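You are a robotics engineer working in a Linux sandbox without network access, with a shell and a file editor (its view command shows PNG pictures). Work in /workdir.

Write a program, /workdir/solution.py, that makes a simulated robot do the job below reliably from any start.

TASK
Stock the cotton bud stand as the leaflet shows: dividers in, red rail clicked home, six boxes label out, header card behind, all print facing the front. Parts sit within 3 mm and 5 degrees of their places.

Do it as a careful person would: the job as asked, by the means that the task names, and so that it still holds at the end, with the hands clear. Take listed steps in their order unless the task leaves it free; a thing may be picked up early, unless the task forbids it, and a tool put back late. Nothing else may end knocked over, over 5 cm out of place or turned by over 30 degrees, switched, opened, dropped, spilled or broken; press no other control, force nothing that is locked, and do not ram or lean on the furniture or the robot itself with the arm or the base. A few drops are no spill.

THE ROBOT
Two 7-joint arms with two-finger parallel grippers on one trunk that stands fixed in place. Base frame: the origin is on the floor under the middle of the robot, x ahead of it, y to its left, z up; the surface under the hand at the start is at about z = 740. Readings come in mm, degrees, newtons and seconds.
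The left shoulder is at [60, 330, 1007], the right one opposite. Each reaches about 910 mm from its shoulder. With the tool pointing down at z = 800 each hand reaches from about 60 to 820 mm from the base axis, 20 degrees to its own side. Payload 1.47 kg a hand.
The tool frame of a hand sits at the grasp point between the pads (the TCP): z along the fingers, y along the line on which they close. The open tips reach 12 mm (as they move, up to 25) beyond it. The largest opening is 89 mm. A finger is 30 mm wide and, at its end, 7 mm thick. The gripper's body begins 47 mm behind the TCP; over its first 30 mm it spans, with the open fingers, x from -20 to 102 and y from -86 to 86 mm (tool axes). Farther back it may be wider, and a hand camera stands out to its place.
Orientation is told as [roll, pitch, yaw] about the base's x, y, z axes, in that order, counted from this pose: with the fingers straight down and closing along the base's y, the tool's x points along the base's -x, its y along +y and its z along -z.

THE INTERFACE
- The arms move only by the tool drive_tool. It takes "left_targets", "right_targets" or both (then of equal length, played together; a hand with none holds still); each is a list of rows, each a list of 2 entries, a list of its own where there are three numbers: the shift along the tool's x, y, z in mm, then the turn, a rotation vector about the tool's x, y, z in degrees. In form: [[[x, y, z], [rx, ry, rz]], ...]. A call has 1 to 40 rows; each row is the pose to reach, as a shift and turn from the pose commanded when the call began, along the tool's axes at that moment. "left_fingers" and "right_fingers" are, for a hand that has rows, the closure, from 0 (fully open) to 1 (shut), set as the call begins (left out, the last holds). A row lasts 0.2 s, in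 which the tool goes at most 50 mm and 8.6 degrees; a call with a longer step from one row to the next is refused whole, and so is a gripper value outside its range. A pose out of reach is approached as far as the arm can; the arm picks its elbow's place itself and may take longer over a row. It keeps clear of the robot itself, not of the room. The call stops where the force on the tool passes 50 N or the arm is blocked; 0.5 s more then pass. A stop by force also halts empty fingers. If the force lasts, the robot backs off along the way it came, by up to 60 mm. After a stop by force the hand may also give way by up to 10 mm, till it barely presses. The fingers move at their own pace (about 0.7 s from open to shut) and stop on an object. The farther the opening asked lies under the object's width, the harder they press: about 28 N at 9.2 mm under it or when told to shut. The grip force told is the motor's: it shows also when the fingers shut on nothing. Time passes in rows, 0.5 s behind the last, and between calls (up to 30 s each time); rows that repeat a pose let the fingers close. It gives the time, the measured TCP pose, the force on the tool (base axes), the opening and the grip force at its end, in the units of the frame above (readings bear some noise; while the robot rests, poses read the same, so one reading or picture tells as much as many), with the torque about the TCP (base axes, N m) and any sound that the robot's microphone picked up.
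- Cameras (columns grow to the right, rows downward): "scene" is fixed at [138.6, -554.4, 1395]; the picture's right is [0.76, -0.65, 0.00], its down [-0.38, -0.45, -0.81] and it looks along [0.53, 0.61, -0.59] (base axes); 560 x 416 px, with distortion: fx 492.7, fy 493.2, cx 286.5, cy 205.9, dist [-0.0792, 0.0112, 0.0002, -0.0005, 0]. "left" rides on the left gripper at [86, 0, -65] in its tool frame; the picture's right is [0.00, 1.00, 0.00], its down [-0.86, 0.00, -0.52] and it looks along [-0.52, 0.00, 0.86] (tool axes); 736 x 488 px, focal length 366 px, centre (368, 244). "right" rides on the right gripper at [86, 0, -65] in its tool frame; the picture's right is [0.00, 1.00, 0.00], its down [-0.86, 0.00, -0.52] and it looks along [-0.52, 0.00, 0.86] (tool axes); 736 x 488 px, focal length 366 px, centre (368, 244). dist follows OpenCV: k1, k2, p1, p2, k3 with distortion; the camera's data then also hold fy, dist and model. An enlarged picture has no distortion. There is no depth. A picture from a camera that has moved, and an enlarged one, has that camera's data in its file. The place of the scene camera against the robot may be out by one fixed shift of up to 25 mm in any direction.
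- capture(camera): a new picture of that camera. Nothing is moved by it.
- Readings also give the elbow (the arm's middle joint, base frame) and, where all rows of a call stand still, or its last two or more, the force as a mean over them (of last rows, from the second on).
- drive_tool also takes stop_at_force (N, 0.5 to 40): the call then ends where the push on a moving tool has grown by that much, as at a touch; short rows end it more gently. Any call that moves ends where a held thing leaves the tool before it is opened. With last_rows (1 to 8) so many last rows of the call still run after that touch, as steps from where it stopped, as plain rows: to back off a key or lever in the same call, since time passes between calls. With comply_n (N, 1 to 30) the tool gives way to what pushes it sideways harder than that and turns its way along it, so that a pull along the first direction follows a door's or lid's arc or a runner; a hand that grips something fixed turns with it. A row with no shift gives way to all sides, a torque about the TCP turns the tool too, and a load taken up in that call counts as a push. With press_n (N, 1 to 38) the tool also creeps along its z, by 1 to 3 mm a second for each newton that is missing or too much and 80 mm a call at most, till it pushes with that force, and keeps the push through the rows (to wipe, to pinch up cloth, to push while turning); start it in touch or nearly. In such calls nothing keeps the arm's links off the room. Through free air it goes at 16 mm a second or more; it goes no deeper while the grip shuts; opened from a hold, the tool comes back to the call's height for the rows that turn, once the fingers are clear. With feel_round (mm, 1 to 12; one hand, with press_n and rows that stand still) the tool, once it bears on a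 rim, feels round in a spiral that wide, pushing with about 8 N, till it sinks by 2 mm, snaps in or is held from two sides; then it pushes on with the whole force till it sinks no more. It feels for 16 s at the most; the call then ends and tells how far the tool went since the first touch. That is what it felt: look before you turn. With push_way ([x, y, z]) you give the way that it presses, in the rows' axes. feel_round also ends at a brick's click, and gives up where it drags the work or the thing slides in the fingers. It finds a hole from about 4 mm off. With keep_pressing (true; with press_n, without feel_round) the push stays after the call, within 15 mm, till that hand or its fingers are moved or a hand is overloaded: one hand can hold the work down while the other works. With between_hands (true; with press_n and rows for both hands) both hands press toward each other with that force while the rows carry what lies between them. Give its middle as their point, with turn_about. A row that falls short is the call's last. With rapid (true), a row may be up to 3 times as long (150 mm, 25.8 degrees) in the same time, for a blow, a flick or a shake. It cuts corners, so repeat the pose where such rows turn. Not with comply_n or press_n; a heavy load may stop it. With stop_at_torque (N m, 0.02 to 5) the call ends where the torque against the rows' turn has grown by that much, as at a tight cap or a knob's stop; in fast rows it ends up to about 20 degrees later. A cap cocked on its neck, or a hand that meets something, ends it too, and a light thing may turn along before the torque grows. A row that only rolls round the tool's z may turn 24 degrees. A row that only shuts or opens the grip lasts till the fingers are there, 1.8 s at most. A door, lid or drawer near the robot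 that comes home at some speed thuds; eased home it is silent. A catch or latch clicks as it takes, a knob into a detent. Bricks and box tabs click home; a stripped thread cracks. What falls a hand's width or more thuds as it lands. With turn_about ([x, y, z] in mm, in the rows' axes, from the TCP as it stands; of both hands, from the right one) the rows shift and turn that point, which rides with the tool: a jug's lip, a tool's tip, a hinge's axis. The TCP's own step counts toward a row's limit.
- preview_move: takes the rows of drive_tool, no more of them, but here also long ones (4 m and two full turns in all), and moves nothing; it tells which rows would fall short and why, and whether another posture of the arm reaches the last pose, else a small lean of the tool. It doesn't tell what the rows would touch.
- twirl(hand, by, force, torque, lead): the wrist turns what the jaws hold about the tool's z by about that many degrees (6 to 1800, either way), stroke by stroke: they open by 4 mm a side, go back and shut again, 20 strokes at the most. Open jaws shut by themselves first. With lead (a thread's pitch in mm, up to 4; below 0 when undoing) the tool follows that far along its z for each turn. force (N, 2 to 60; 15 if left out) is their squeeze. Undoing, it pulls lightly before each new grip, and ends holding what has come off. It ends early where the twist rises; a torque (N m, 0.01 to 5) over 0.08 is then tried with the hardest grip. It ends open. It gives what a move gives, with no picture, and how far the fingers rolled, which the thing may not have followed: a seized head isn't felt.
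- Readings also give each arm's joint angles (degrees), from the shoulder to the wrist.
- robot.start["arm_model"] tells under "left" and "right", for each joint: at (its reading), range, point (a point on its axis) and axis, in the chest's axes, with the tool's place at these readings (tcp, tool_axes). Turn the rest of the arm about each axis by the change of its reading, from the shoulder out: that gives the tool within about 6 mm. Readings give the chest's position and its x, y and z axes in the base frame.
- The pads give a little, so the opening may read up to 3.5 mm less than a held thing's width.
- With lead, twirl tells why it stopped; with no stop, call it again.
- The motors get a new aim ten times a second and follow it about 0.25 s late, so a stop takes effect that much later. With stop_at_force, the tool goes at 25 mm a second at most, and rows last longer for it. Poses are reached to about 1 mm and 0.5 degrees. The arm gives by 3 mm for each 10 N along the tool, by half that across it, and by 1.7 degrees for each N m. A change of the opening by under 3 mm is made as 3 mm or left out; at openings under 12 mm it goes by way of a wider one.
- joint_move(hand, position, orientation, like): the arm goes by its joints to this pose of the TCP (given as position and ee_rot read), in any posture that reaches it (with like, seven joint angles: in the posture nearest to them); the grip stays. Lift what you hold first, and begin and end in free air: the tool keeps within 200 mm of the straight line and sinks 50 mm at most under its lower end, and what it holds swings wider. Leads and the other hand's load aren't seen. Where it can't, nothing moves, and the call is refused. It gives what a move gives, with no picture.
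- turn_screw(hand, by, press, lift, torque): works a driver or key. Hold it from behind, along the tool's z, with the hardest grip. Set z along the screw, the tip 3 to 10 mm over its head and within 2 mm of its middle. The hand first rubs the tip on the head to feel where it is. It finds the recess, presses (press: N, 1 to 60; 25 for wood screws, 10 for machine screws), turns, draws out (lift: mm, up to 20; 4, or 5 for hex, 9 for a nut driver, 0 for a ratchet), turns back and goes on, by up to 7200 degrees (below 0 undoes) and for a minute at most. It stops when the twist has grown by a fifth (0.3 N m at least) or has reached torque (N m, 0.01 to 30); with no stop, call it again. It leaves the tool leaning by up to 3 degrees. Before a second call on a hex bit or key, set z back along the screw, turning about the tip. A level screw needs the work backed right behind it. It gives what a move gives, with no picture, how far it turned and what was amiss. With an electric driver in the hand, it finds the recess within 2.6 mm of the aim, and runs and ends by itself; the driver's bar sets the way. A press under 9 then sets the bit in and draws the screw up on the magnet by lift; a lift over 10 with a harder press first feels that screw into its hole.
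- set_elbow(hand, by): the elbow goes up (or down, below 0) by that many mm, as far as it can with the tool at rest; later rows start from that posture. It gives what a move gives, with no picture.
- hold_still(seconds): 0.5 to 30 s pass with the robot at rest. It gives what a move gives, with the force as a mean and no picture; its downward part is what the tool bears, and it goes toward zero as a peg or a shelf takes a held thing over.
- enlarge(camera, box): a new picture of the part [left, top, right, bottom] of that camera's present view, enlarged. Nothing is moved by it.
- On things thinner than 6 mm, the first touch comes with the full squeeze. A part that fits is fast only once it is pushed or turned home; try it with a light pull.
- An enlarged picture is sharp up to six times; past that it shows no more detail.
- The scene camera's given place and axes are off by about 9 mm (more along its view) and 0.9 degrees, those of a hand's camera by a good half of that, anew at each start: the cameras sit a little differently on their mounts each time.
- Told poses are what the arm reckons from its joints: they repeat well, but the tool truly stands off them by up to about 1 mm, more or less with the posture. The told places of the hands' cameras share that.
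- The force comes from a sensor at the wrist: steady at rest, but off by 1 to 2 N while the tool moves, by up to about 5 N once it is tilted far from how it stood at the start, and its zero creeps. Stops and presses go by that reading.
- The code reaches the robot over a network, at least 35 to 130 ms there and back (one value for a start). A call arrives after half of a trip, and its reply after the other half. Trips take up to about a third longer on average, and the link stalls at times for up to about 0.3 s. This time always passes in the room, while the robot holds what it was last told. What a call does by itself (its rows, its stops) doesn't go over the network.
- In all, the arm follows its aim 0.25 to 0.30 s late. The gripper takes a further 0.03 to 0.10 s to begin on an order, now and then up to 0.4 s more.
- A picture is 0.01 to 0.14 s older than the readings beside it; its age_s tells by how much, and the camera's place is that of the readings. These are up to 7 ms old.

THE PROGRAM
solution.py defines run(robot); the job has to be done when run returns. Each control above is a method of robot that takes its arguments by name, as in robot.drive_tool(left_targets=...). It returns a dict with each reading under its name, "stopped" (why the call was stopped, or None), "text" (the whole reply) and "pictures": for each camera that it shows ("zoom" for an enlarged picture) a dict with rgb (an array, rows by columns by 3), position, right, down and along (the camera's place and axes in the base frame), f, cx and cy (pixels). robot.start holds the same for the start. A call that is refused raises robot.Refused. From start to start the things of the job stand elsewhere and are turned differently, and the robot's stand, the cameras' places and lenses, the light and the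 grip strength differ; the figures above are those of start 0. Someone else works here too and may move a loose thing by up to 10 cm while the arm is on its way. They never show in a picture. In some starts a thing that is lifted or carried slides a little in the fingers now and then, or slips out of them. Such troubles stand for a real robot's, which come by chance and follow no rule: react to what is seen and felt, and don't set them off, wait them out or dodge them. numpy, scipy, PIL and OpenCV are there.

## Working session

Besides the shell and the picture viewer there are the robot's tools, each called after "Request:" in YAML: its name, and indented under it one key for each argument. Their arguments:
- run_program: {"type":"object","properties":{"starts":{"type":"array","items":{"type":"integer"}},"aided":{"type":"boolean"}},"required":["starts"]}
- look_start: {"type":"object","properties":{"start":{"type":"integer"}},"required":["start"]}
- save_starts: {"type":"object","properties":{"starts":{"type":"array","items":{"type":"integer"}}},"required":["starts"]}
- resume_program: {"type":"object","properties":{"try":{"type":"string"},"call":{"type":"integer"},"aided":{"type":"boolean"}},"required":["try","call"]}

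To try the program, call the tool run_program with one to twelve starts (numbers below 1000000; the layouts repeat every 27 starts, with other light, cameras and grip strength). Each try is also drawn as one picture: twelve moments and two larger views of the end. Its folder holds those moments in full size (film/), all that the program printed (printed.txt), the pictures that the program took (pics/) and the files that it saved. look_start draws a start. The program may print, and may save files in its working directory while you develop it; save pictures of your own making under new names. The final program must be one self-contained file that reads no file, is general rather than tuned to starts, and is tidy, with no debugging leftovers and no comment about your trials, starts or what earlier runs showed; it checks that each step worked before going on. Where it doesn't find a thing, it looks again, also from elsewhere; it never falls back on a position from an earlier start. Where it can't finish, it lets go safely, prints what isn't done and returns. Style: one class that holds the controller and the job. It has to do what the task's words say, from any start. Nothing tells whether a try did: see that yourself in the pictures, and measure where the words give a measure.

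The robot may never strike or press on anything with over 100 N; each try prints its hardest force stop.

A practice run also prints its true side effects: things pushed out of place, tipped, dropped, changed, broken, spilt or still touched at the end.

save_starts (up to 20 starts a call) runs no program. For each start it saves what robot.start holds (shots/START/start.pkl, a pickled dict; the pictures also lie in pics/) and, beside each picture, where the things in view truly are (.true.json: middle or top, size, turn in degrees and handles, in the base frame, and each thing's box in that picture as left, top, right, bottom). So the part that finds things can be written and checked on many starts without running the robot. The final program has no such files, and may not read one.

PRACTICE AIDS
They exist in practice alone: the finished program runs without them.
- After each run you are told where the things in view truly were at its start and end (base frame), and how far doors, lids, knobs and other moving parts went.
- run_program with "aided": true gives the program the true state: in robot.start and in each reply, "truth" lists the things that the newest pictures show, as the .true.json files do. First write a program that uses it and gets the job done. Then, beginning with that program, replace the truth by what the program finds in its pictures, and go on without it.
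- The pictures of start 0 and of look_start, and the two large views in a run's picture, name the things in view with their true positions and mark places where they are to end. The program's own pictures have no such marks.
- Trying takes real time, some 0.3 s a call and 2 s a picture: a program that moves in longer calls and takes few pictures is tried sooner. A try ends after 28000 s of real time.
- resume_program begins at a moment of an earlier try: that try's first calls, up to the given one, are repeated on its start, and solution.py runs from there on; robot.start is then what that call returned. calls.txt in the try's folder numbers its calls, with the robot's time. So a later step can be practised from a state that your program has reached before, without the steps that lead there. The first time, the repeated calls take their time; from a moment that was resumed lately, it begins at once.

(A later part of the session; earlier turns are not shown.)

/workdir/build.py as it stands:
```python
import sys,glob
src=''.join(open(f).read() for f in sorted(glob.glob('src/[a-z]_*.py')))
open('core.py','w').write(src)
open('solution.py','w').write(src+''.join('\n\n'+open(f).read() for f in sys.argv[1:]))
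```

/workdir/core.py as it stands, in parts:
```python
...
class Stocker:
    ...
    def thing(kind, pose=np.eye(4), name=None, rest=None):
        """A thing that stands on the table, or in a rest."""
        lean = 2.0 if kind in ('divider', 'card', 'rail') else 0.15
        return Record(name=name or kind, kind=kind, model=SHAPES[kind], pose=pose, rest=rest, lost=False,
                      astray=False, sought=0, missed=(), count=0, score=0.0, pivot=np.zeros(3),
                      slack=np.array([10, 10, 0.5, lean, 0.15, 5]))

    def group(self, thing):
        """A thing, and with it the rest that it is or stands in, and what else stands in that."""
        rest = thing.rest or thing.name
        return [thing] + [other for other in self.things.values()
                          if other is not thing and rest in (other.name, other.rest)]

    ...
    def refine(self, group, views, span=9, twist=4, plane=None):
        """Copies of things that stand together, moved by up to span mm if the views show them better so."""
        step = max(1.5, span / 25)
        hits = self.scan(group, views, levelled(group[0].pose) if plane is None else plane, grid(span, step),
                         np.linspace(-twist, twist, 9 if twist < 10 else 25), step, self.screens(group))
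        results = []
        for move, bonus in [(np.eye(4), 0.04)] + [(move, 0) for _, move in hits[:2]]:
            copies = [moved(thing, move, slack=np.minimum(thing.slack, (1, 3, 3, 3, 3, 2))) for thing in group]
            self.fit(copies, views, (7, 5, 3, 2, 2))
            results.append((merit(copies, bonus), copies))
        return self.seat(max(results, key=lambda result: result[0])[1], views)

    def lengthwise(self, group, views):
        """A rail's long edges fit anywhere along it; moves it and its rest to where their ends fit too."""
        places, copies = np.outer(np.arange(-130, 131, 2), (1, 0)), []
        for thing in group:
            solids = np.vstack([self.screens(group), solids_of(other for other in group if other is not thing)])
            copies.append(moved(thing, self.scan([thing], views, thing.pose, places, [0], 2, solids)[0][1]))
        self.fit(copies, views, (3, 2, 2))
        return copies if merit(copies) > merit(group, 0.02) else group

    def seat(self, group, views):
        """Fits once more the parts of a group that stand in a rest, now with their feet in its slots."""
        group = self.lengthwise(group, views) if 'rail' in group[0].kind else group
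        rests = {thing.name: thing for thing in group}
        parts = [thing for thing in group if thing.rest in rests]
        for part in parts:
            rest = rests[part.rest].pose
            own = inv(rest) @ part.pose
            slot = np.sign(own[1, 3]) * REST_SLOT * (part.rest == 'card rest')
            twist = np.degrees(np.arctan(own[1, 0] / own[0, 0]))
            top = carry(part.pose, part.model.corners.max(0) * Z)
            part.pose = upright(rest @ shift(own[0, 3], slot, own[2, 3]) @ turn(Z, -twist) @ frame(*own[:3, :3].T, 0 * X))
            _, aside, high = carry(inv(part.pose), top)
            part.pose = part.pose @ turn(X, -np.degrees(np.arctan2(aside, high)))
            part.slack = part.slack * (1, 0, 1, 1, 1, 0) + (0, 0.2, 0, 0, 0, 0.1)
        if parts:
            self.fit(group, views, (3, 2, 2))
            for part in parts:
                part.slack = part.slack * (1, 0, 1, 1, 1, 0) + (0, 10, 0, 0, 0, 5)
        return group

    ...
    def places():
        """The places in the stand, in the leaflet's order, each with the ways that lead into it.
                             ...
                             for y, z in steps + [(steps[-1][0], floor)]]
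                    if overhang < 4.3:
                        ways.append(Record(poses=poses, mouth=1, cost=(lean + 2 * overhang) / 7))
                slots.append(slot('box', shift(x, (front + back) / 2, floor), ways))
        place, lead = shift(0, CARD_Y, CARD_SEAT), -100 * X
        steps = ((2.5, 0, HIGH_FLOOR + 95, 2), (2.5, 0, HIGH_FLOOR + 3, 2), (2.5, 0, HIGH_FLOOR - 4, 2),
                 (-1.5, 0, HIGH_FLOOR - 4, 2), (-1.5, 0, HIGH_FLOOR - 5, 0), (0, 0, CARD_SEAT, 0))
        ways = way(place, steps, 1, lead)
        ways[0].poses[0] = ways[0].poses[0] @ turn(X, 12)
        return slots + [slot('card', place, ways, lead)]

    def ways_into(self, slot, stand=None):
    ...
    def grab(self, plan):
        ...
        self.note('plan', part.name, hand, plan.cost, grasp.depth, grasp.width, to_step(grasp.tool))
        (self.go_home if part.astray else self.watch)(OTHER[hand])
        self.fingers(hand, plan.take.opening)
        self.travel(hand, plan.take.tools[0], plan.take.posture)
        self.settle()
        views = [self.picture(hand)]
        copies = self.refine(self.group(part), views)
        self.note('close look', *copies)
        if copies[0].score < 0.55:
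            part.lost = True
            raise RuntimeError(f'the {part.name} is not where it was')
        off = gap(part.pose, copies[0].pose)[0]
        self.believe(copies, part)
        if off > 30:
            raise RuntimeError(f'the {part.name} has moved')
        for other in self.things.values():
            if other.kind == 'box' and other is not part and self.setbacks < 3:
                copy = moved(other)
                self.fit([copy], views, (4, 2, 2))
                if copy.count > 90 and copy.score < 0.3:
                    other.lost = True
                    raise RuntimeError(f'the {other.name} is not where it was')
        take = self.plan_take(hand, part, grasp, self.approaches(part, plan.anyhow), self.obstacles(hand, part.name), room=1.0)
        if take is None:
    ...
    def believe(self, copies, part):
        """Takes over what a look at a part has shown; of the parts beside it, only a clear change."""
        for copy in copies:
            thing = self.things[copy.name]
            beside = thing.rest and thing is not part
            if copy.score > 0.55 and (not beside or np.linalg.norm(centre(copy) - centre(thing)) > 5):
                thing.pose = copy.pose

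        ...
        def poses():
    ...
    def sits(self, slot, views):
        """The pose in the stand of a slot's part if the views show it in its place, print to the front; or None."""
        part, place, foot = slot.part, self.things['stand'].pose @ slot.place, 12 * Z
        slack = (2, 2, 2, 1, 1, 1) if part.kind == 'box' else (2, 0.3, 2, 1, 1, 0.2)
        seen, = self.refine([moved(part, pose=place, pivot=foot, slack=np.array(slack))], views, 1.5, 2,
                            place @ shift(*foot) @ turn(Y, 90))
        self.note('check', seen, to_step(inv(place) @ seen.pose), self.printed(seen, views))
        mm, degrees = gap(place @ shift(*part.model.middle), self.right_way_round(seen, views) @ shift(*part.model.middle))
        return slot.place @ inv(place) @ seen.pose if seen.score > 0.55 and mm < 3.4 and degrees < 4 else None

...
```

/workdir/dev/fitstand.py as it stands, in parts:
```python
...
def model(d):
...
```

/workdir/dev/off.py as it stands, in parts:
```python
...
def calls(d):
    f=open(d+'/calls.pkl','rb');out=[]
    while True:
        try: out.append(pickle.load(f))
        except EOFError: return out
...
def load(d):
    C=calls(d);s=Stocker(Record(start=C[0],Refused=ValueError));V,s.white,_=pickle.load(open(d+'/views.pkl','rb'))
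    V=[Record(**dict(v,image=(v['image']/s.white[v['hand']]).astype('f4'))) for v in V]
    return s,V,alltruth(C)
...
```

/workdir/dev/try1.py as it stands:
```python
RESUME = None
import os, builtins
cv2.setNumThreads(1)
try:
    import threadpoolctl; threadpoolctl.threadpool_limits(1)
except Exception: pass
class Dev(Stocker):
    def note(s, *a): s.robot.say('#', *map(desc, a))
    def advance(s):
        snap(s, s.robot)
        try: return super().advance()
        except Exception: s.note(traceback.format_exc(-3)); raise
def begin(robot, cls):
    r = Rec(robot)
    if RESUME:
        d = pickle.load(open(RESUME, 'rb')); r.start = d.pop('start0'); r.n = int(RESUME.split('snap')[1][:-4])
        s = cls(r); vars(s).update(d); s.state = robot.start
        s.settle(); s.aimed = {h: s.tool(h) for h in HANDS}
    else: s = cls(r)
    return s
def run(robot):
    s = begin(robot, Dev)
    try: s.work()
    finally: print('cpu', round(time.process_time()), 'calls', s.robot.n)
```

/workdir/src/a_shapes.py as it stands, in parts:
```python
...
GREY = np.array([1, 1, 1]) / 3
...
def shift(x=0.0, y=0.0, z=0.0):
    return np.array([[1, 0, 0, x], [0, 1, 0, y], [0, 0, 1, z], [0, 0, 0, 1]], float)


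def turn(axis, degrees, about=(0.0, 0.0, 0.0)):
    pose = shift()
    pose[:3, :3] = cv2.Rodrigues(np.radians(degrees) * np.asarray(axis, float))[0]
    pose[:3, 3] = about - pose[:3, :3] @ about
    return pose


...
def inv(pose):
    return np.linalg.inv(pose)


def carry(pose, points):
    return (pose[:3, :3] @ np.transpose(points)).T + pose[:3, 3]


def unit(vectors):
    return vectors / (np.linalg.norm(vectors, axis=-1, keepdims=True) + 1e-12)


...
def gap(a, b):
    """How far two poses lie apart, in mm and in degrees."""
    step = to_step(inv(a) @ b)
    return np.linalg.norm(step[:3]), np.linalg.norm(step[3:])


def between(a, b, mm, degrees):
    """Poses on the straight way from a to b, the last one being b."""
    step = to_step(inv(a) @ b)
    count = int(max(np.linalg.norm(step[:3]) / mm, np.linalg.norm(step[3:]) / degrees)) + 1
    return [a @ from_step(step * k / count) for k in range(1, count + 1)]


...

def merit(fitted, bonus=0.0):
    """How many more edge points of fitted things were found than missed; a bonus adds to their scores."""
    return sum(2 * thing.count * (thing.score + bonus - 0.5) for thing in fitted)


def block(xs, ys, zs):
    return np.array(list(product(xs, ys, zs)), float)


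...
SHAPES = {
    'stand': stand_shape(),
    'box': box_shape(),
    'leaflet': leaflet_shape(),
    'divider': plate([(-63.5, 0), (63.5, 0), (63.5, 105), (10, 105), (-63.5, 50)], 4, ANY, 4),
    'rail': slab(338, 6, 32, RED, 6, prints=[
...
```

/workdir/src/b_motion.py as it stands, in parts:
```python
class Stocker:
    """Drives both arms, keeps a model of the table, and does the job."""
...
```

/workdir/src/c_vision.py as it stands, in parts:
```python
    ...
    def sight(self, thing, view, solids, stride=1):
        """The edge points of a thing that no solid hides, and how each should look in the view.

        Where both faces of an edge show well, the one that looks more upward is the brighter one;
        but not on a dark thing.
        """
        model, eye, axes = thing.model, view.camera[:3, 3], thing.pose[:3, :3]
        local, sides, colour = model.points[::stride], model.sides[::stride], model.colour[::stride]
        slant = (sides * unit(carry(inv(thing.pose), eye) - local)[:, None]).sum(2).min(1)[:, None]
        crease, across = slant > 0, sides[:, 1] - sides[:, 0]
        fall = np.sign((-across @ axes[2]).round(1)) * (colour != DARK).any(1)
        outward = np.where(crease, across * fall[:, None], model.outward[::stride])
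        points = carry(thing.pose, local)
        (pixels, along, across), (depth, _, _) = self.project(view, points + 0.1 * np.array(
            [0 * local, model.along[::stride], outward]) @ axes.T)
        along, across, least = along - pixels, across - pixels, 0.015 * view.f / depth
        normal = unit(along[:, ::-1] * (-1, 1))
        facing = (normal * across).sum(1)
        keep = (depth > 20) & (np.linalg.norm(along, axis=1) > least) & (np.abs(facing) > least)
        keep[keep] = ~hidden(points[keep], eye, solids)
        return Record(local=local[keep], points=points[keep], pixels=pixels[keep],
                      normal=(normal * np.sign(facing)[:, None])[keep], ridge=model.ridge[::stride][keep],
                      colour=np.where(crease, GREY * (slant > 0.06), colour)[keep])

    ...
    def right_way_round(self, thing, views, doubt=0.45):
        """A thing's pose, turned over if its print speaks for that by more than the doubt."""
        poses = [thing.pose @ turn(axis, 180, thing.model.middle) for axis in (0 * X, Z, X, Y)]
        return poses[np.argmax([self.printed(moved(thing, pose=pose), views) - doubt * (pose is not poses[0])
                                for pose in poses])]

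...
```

View /workdir/o.png

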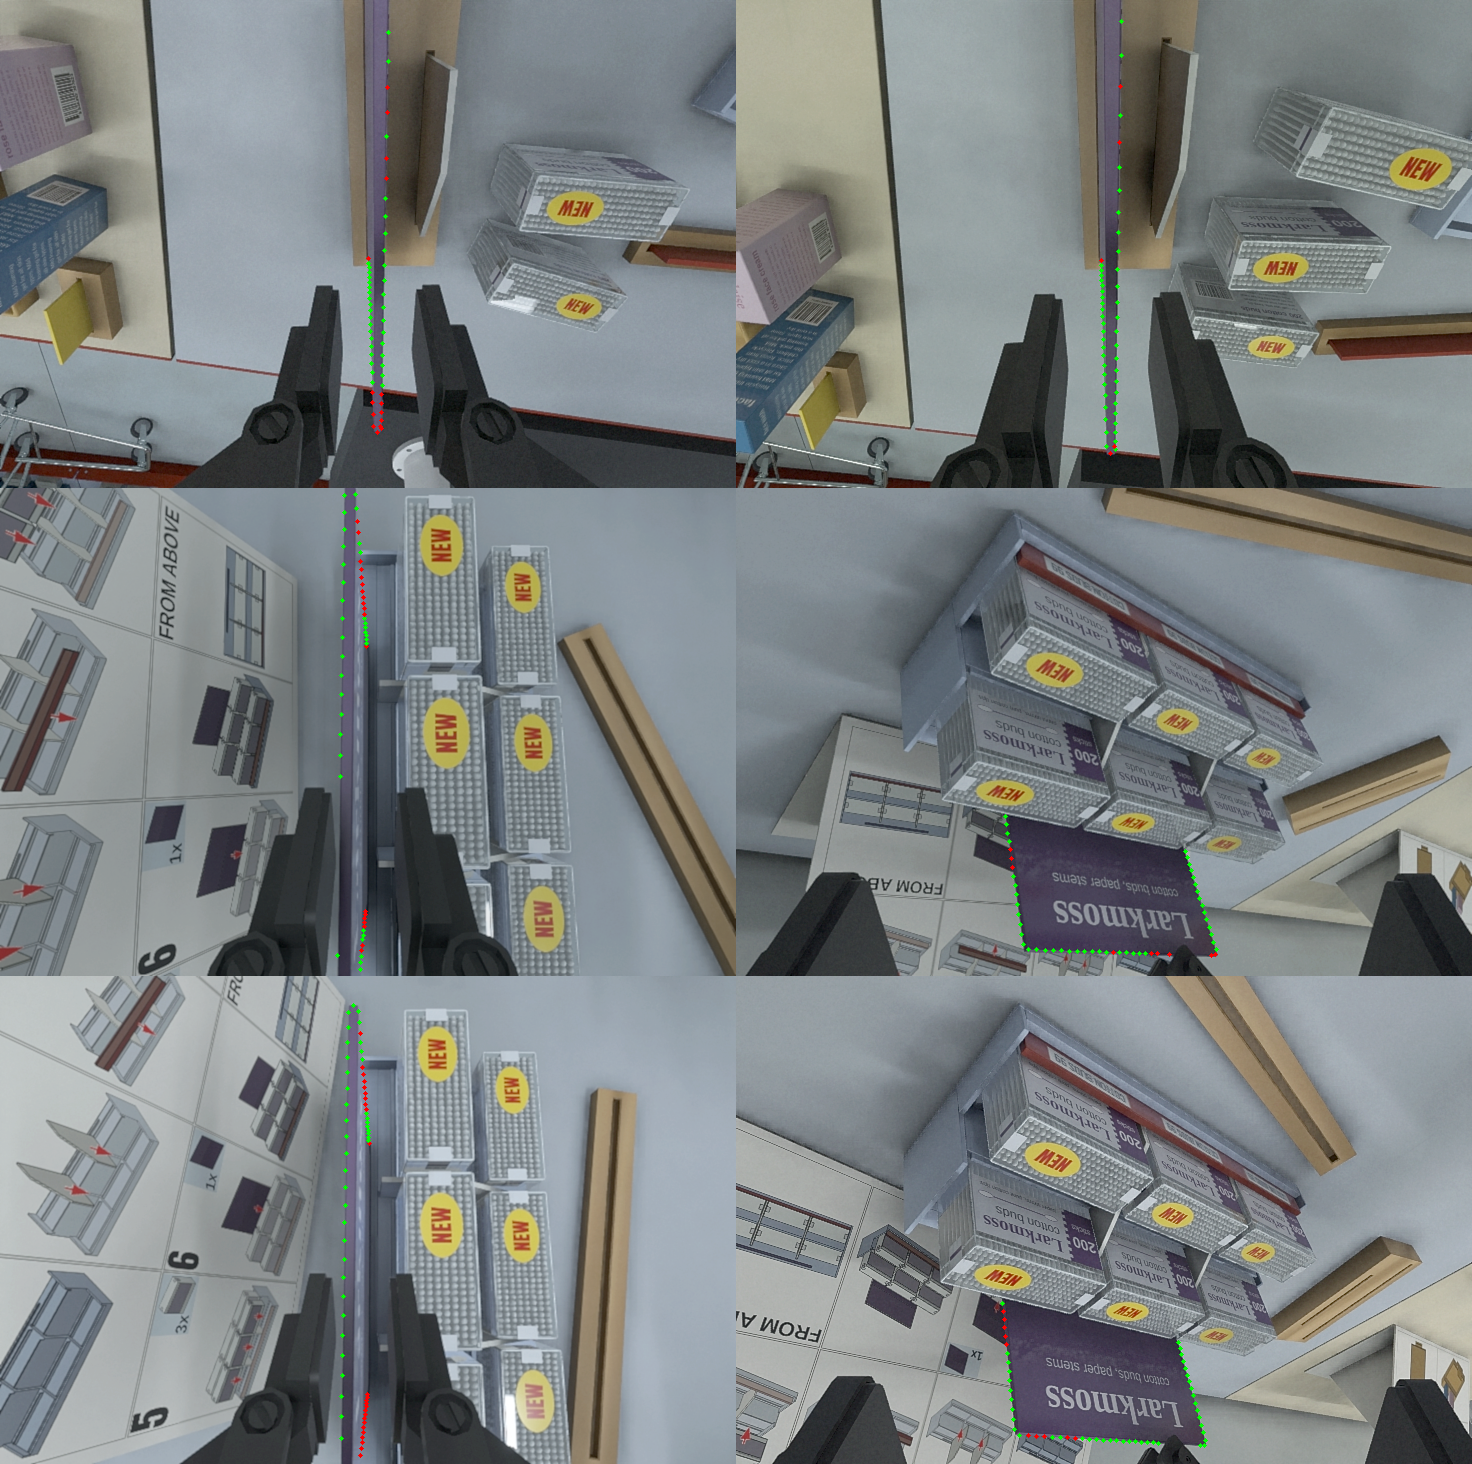

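```bash
cd /workdir && export OMP_NUM_THREADS=1 OPENBLAS_NUM_THREADS=1 && python - <<'E'
from dev.sub import *
sub('c',"""        but not on a dark thing.
""","""        but not on a dark thing. A face seen at a low angle mirrors the light, and may have any colour.
""")
sub('c',"""        slant = (sides * unit(carry(inv(thing.pose), eye) - local)[:, None]).sum(2).min(1)[:, None]
""","""        slant, steep = np.sort((sides * unit(carry(inv(thing.pose), eye) - local)[:, None]).sum(2)).T[..., None]
""")
sub('c',"""colour=np.where(crease, GREY * (slant > 0.06), colour)[keep])""",
"""colour=np.where(crease, GREY * (slant > 0.06), colour * ((steep == 0) | (steep > 0.33)))[keep])""")
E
python build.py; cp /tmp/ag_034*.txt /tmp/ 2>/dev/null; mkdir -p /tmp/ag1; mv /tmp/ag_034*.txt /tmp/ag1/; 
for s in 58 60 61 62 63 64 68 71 72 73; do python -m dev.again rail,card close,measured,check runs/034_start$s > /tmp/ag_034_start$s.txt 2>&1; done
cat > dev/cmp.py <<'E'
import glob,re,os,collections,numpy as np
R=collections.defaultdict(list)
for f in sorted(glob.glob('/tmp/ag_*.txt')):
    for a,b in zip(open('/tmp/ag1/'+os.path.basename(f)),open(f)):
        g=lambda l:(float(l.split('-> ')[1].split('/')[0]),np.array(l.split('[')[1].strip(']\n').split(),float))
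        (s0,p0),(s1,p1)=g(a),g(b);w=a.split();R[w[2],w[3]].append((s0,s1,np.abs(p1-p0)[:3].max()))
        if np.abs(p1-p0)[:3].max()>.7: print(b.strip(),p0)
for k,v in R.items(): v=np.array(v);print(k,'min',v.min(0)[:2],'mean',v.mean(0).round(3),'max move',v[:,2].max().round(1))
E
python dev/cmp.py
```

```text
034_start58 371 close card 0.77/87 -> 0.83/88 [ 0.3  0.  -1.2 -0.   0.3 -0. ] [ 0.  0. -0. -0. -0.  0.]
034_start60 399 measured card 0.77/114 -> 0.90/100 [ 0.7 -1.5  0.3 -0.4 -0.1 -0.1] [ 0.4  0.   0.1  0.  -0.1 -0. ]
034_start61 448 check card 0.85/114 -> 0.85/115 [ 0.2 -1.5 -0.1 -0.3 -0.   0.1] [ 0.  -0.1 -0.   0.  -0.   0. ]
034_start62 139 close rail 0.94/85 -> 0.94/84 [-41.   -0.    0.2   0.2   0.1   0.1] [-9.  -0.   0.3 -0.   0.1  0.1]
034_start62 155 measured rail 0.86/135 -> 0.90/135 [0.2 0.3 0.7 0.2 0.2 0.1] [ 0.4 -0.1 -0.2 -0.1 -0.1  0. ]
034_start63 514 check card 0.74/107 -> 0.70/110 [ 0.2  1.8  0.3  0.6 -0.  -0. ] [ 0.   0.1  0.2  0.  -0.  -0. ]
034_start64 175 close rail 0.47/73 -> 0.90/74 [21.4  0.   0.5 -0.2  0.   0. ] [-50.6  -0.    0.5   0.    0.    0.1]
034_start64 209 close rail 0.49/76 -> 0.90/76 [-12.7  -0.    0.4  -0.2   0.    0.1] [-28.8   0.    0.2   0.    0.    0.1]
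034_start72 428 check card 0.66/117 -> 0.73/118 [-0.   1.8  0.4  0.7  0.1 -0. ] [-0.   0.1  0.2  0.1  0.1 -0. ]
('close', 'card') min [0.55 0.66] mean [0.828 0.841 0.085] max move 1.2
('close', 'rail') min [0.73 0.73] mean [0.912 0.915 9.262] max move 72.0
('measured', 'rail') min [0.76 0.78] mean [0.865 0.876 0.185] max move 0.9
('check', 'rail') min [0.78 0.78] mean [0.87 0.87 0.04] max move 0.1
('measured', 'card') min [0.77 0.8 ] mean [0.88  0.902 0.196] max move 1.5
('check', 'card') min [0.64 0.68] mean [0.789 0.818 0.491] max move 1.7
```

```bash
cd /workdir && export OMP_NUM_THREADS=1 OPENBLAS_NUM_THREADS=1 && python - <<'E'
from dev.sub import *
sub('c',"""        but not on a dark thing. A face seen at a low angle mirrors the light, and may have any colour.
""","""        but not on a dark thing.
""")
sub('c',"""        slant, steep = np.sort((sides * unit(carry(inv(thing.pose), eye) - local)[:, None]).sum(2)).T[..., None]
""","""        slant = (sides * unit(carry(inv(thing.pose), eye) - local)[:, None]).sum(2).min(1)[:, None]
""")
sub('c',"""colour=np.where(crease, GREY * (slant > 0.06), colour * ((steep == 0) | (steep > 0.33)))[keep])""",
"""colour=np.where(crease, GREY * (slant > 0.06), colour)[keep])""")
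sub('d',"""        return copies if merit(copies) > merit(group, 0.02) else group
""","""        return copies if sum(new.score - old.score for new, old in zip(copies, group)) > 0.03 else group
""")
sub('d',"if 'rail' in group[0].kind else group","if 'rail' in group[0].kind and len(views) > 1 else group")
sub('d',"""            results.append((merit(copies, bonus), copies))
""","""            results.append((sum(copy.count * (copy.score + bonus - 0.5) for copy in copies), copies))
""")
between('a',"def merit(","def block(","")
sub('f',"        if copies[0].score < 0.55:\n","        if copies[0].score < (0.42 if part.rest else 0.55):\n")
sub('f',"""        off = gap(part.pose, copies[0].pose)[0]
        self.believe(copies, part)
        if off > 30:
            raise RuntimeError(f'the {part.name} has moved')
""","""        self.believe(copies, part)
""")
E
python build.py; ls runs/034_start58; python - <<'E'
from dev.off import *
C=calls('runs/034_start58');T=[c[2]['truth'] for c in C[1:] if isinstance(c[2],dict) and c[2].get('truth')]
for t in T[-1]: print({k:v for k,v in t.items() if k not in('box','boxes')})
E
```

```text
calls.pkl
calls.txt
film
film.png
log.txt
pics
printed.txt
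snap0.pkl
snap133.pkl
snap177.pkl
snap222.pkl
snap247.pkl
snap275.pkl
snap305.pkl
snap334.pkl
snap364.pkl
snap415.pkl
snap422.pkl
snap46.pkl
snap80.pkl
solution.py
{'name': 'cotton bud stand', 'centre': [671.0, 31.0, 780.0], 'size': [349.0, 161.0, 80.0], 'yaw': -90.0, 'tilt': 0, 'foot_top_z': [740.0, 820.0]}
{'name': 'lane divider', 'centre': [670.0, 89.0, 799.0], 'size': [127.0, 4.0, 105.0], 'yaw': 0.0, 'tilt': 0, 'foot_top_z': [746.0, 851.0]}
{'name': 'lane divider', 'centre': [669.0, -27.0, 799.0], 'size': [127.0, 4.0, 105.0], 'yaw': 0.0, 'tilt': 0, 'foot_top_z': [746.0, 851.0]}
{'name': 'header card', 'centre': [742.0, 31.0, 871.0], 'size': [200.0, 4.0, 190.0], 'yaw': -90.0, 'tilt': 0, 'foot_top_z': [776.0, 966.0]}
{'name': 'new bud box', 'centre': [696.0, 31.0, 844.0], 'size': [107.0, 43.0, 76.0], 'yaw': -90.0, 'tilt': 0, 'foot_top_z': [806.0, 882.0]}
{'name': 'new bud box', 'centre': [696.0, 146.0, 844.0], 'size': [107.0, 43.0, 76.0], 'yaw': -90.0, 'tilt': 0, 'foot_top_z': [806.0, 882.0]}
{'name': 'new bud box', 'centre': [625.0, -83.0, 796.0], 'size': [107.0, 43.0, 76.0], 'yaw': -90.0, 'tilt': 0, 'foot_top_z': [758.0, 834.0]}
{'name': 'new bud box', 'centre': [625.0, 146.0, 796.0], 'size': [107.0, 43.0, 76.0], 'yaw': -90.0, 'tilt': 0, 'foot_top_z': [758.0, 834.0]}
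{'name': 'new bud box', 'centre': [696.0, -83.0, 844.0], 'size': [107.0, 43.0, 76.0], 'yaw': -90.0, 'tilt': 0, 'foot_top_z': [806.0, 882.0]}
{'name': 'new bud box', 'centre': [626.0, 31.0, 796.0], 'size': [107.0, 43.0, 76.0], 'yaw': -91.0, 'tilt': 0, 'foot_top_z': [758.0, 834.0]}
{'name': 'price rail', 'centre': [601.0, 31.0, 762.0], 'size': [338.0, 6.0, 32.0], 'yaw': -90.0, 'tilt': 0, 'foot_top_z': [746.0, 778.0]}
{'name': 'almond tester', 'centre': [520.0, -485.0, 792.0], 'size': [44.0, 44.0, 105.0], 'yaw': -10.0, 'tilt': 0, 'foot_top_z': [740.0, 845.0]}
```

```bash
cd /workdir && export OMP_NUM_THREADS=1 OPENBLAS_NUM_THREADS=1 && cat > dev/final.py <<'E'
"""python -m dev.final runs... : last true offsets (stand frame) of the parts from their places"""
from dev.off import *
for d in sys.argv[1:]:
    C=calls(d);T=[c[2]['truth'] for c in C[1:] if isinstance(c[2],dict) and c[2].get('truth')]
    if not T: continue
    T=T[-1];st=[t for t in T if 'stand' in t['name']][0];S=shift(*st['centre'][:2],740)@turn(Z,st['yaw']);out=[]
    P=[(sl.kind,carry(sl.place,SHAPES[sl.kind].corners).min(0)/2+carry(sl.place,SHAPES[sl.kind].corners).max(0)/2) for sl in Stocker.places()]
    for kind,p in P:
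        c=[(carry(inv(S),t['centre'])-p,t) for t in T if kind in t['name']]
        if not c: out.append('?');continue
        o,t=min(c,key=lambda e:np.linalg.norm(e[0]));out.append(f"{kind[0]}({o[0]:.0f},{o[1]:.0f},{o[2]:.0f}"+(f" t{t['tilt']}" if t['tilt'] else '')+')')
    print(d.split('start')[1],' '.join(out).replace('-0','0'))
E
python -m dev.final runs/034_start{58,60,61,62,63,64,68,71,72,73}; grep -h "# check \[card" runs/03[234]*/log.txt | sed -E 's/.*\] \[([^]]*)\] [-0-9.]+$/\1/' | awk '{print $2,$4}' | tr '\n' ';'
```

```text
58 d(0,0,0) d(0,1,0) r(0,0,0) b(0,0,0) b(0,0,0) b(-1,0,0) b(0,-1,0) b(0,-2,0) b(-1,-2,0) c(0,0,0)
60 d(0,0,0) d(0,0,0) r(0,0,0) b(-1,0,0) b(0,-1,0) b(-1,0,0) b(0,0,0) b(1,-2,0) b(-1,1,0) c(0,0,0)
61 d(-1,0,0) d(0,0,0) r(1,0,0) b(1,0,0) b(0,0,0) b(0,-1,0) b(0,-2,0) b(0,0,0) b(0,-2,0) c(0,-2,0 t1)
62 d(0,0,0) d(0,1,0) r(-1,0,0) b(-1,-1,0) b(-1,0,0) b(0,-1,0) b(-2,-1,0) b(0,-1,0) b(-1,-1,0) c(1,-1,0)
63 d(0,1,0) d(0,1,0) r(0,0,0) b(0,0,0) b(0,-1,0) b(-1,0,0) b(1,1,0) b(2,-2,0) b(0,1,0) c(0,3,0 t2)
64 d(0,0,0) d(-1,1,0) r(0,0,0) b(0,0,0) b(0,0,0) b(-1,0,0) b(-1,-1,0) b(-1,-2,0) b(-2,-3,0) c(1,3,0 t2)
68 d(0,0,0) d(-1,1,0) r(0,0,0) b(-1,0,0) b(0,0,0) b(0,0,0) b(0,-1,0) b(1,1,0) b(0,1,0) c(-1,-1,0 t1)
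71 d(-1,0,1) d(-1,1,1) r(0,0,0) b(-1,0,0) b(1,1,0) b(-1,0,0) b(-1,-1,0) b(0,0,0) b(0,-1,0) c(1,3,0 t2)
72 d(-1,-2,1) d(-1,0,1) r(0,-1,0) b(-1,0,0) b(1,0,0) b(-1,-1,0) b(-1,0,0) b(-1,-1,0) b(0,0,0) c(0,2,0 t2)
73 d(-1,0,0) d(0,1,0) r(-1,0,0) b(-1,1,0) b(0,1,0) b(0,1,0) b(-1,-2,0) b(2,1,0) b(-1,-2,0) c(-2,-1,0 t1)
# [card;# [card;# [card;# [card;# [card;# [card;0.35 1.49;0.21 1.05;0.21 1.02;0.21 1.03;0.21 1.03;0.22 1.05;0.21 1.01;0.2 0.98;0.21 0.99;0.2 1.;0.22 1.05;0.22 1.04;0.2 0.96;0.17 0.84;1.84 -0.67;-0.28 -1.69;-0.27 -1.6;-0.26 -1.56;-0.26 -1.55;-0.33 -1.88;-0.24 -1.59;-0.26 -1.59;-0.26 -1.6;-0.26 -1.57;-0.29 -1.7;1.72 0.62;-0.03 -0.25;0.17 0.11;-0.05 -0.18;0.28 1.04;0.12 0.62;0.54 0.12;-0.02 -0.24;-0.25 -1.84;-0.29 -1.67;1.2 -1.27;-0.28 -1.5;0.25 0.93;0.1 0.41;1.07 -1.48;0.22 -1.65;-0.28 -1.58;-0.26 -1.77;-0.31 -1.74;0.29 1.09;0.13 0.51;
```

```bash
cd /workdir && ls start0/pics shots/0 shots/0/pics | head -40; cat start0/pics/000_scene.json | head -c 600; python - <<'E'
import json,glob
for f in glob.glob('shots/0/pics/*true.json')[:1]:
    T=json.load(open(f));print(type(T), [ (t.get('name')) for t in (T if isinstance(T,list) else T.get('things',[]))], list(T) if isinstance(T,dict) else '')
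E
```

```text
shots/0:
pics
start.pkl

shots/0/pics:
000_left.json
000_left.png
000_left.true.json
000_right.json
000_right.png
000_right.true.json
000_scene.json
000_scene.png
000_scene.true.json

start0/pics:
000_left.json
000_left.png
000_right.json
000_right.png
000_scene.json
000_scene.png
{"position": [138.6, -554.4, 1395.0], "right": [0.7588, -0.6513, 0.0], "down": [-0.3821, -0.4452, -0.8098], "along": [0.5274, 0.6145, -0.5867], "f": 492.7, "cx": 286.5, "cy": 205.9, "fy": 493.2, "dist": [-0.0792, 0.0112, 0.0002, -0.0005, 0], "model": "radial", "age_s": 0.019}<class 'dict'> ['cotton bud stand', 'lane divider', 'lane divider', 'header card', 'new bud box', 'new bud box', 'new bud box', 'new bud box', 'new bud box', 'new bud box', 'price rail', 'rail rest'] ['time_s', 'things']
```

View /workdir/start0/pics/000_scene.png

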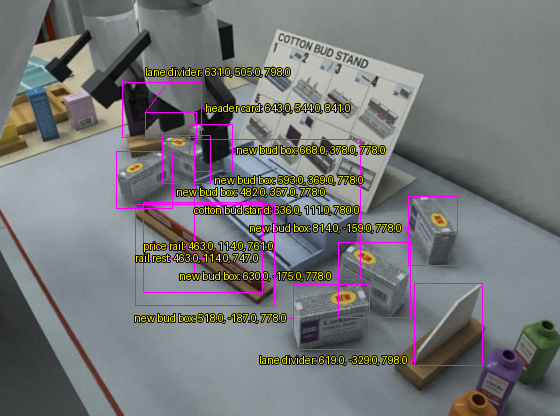

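```bash
cd /workdir && export OMP_NUM_THREADS=1 OPENBLAS_NUM_THREADS=1 && python - <<'E'
from dev.sub import *
sub('e',"""        ways[0].poses[0] = ways[0].poses[0] @ turn(X, 12)
""","""        ways[0].poses[0] = ways[0].poses[0] @ turn(X, 12)
        ways[0].poses[-1] = ways[0].poses[-1] @ turn(X, 0.6, 15 * Z)
""")
sub('h',"""        mm, degrees = gap(place @ shift(*part.model.middle), self.right_way_round(seen, views) @ shift(*part.model.middle))
""","""        mm, degrees = gap(place @ shift(z=38), self.right_way_round(seen, views) @ shift(z=38))
""")
E
python build.py dev/rec.py dev/try1.py
```

```text
(no output)
```

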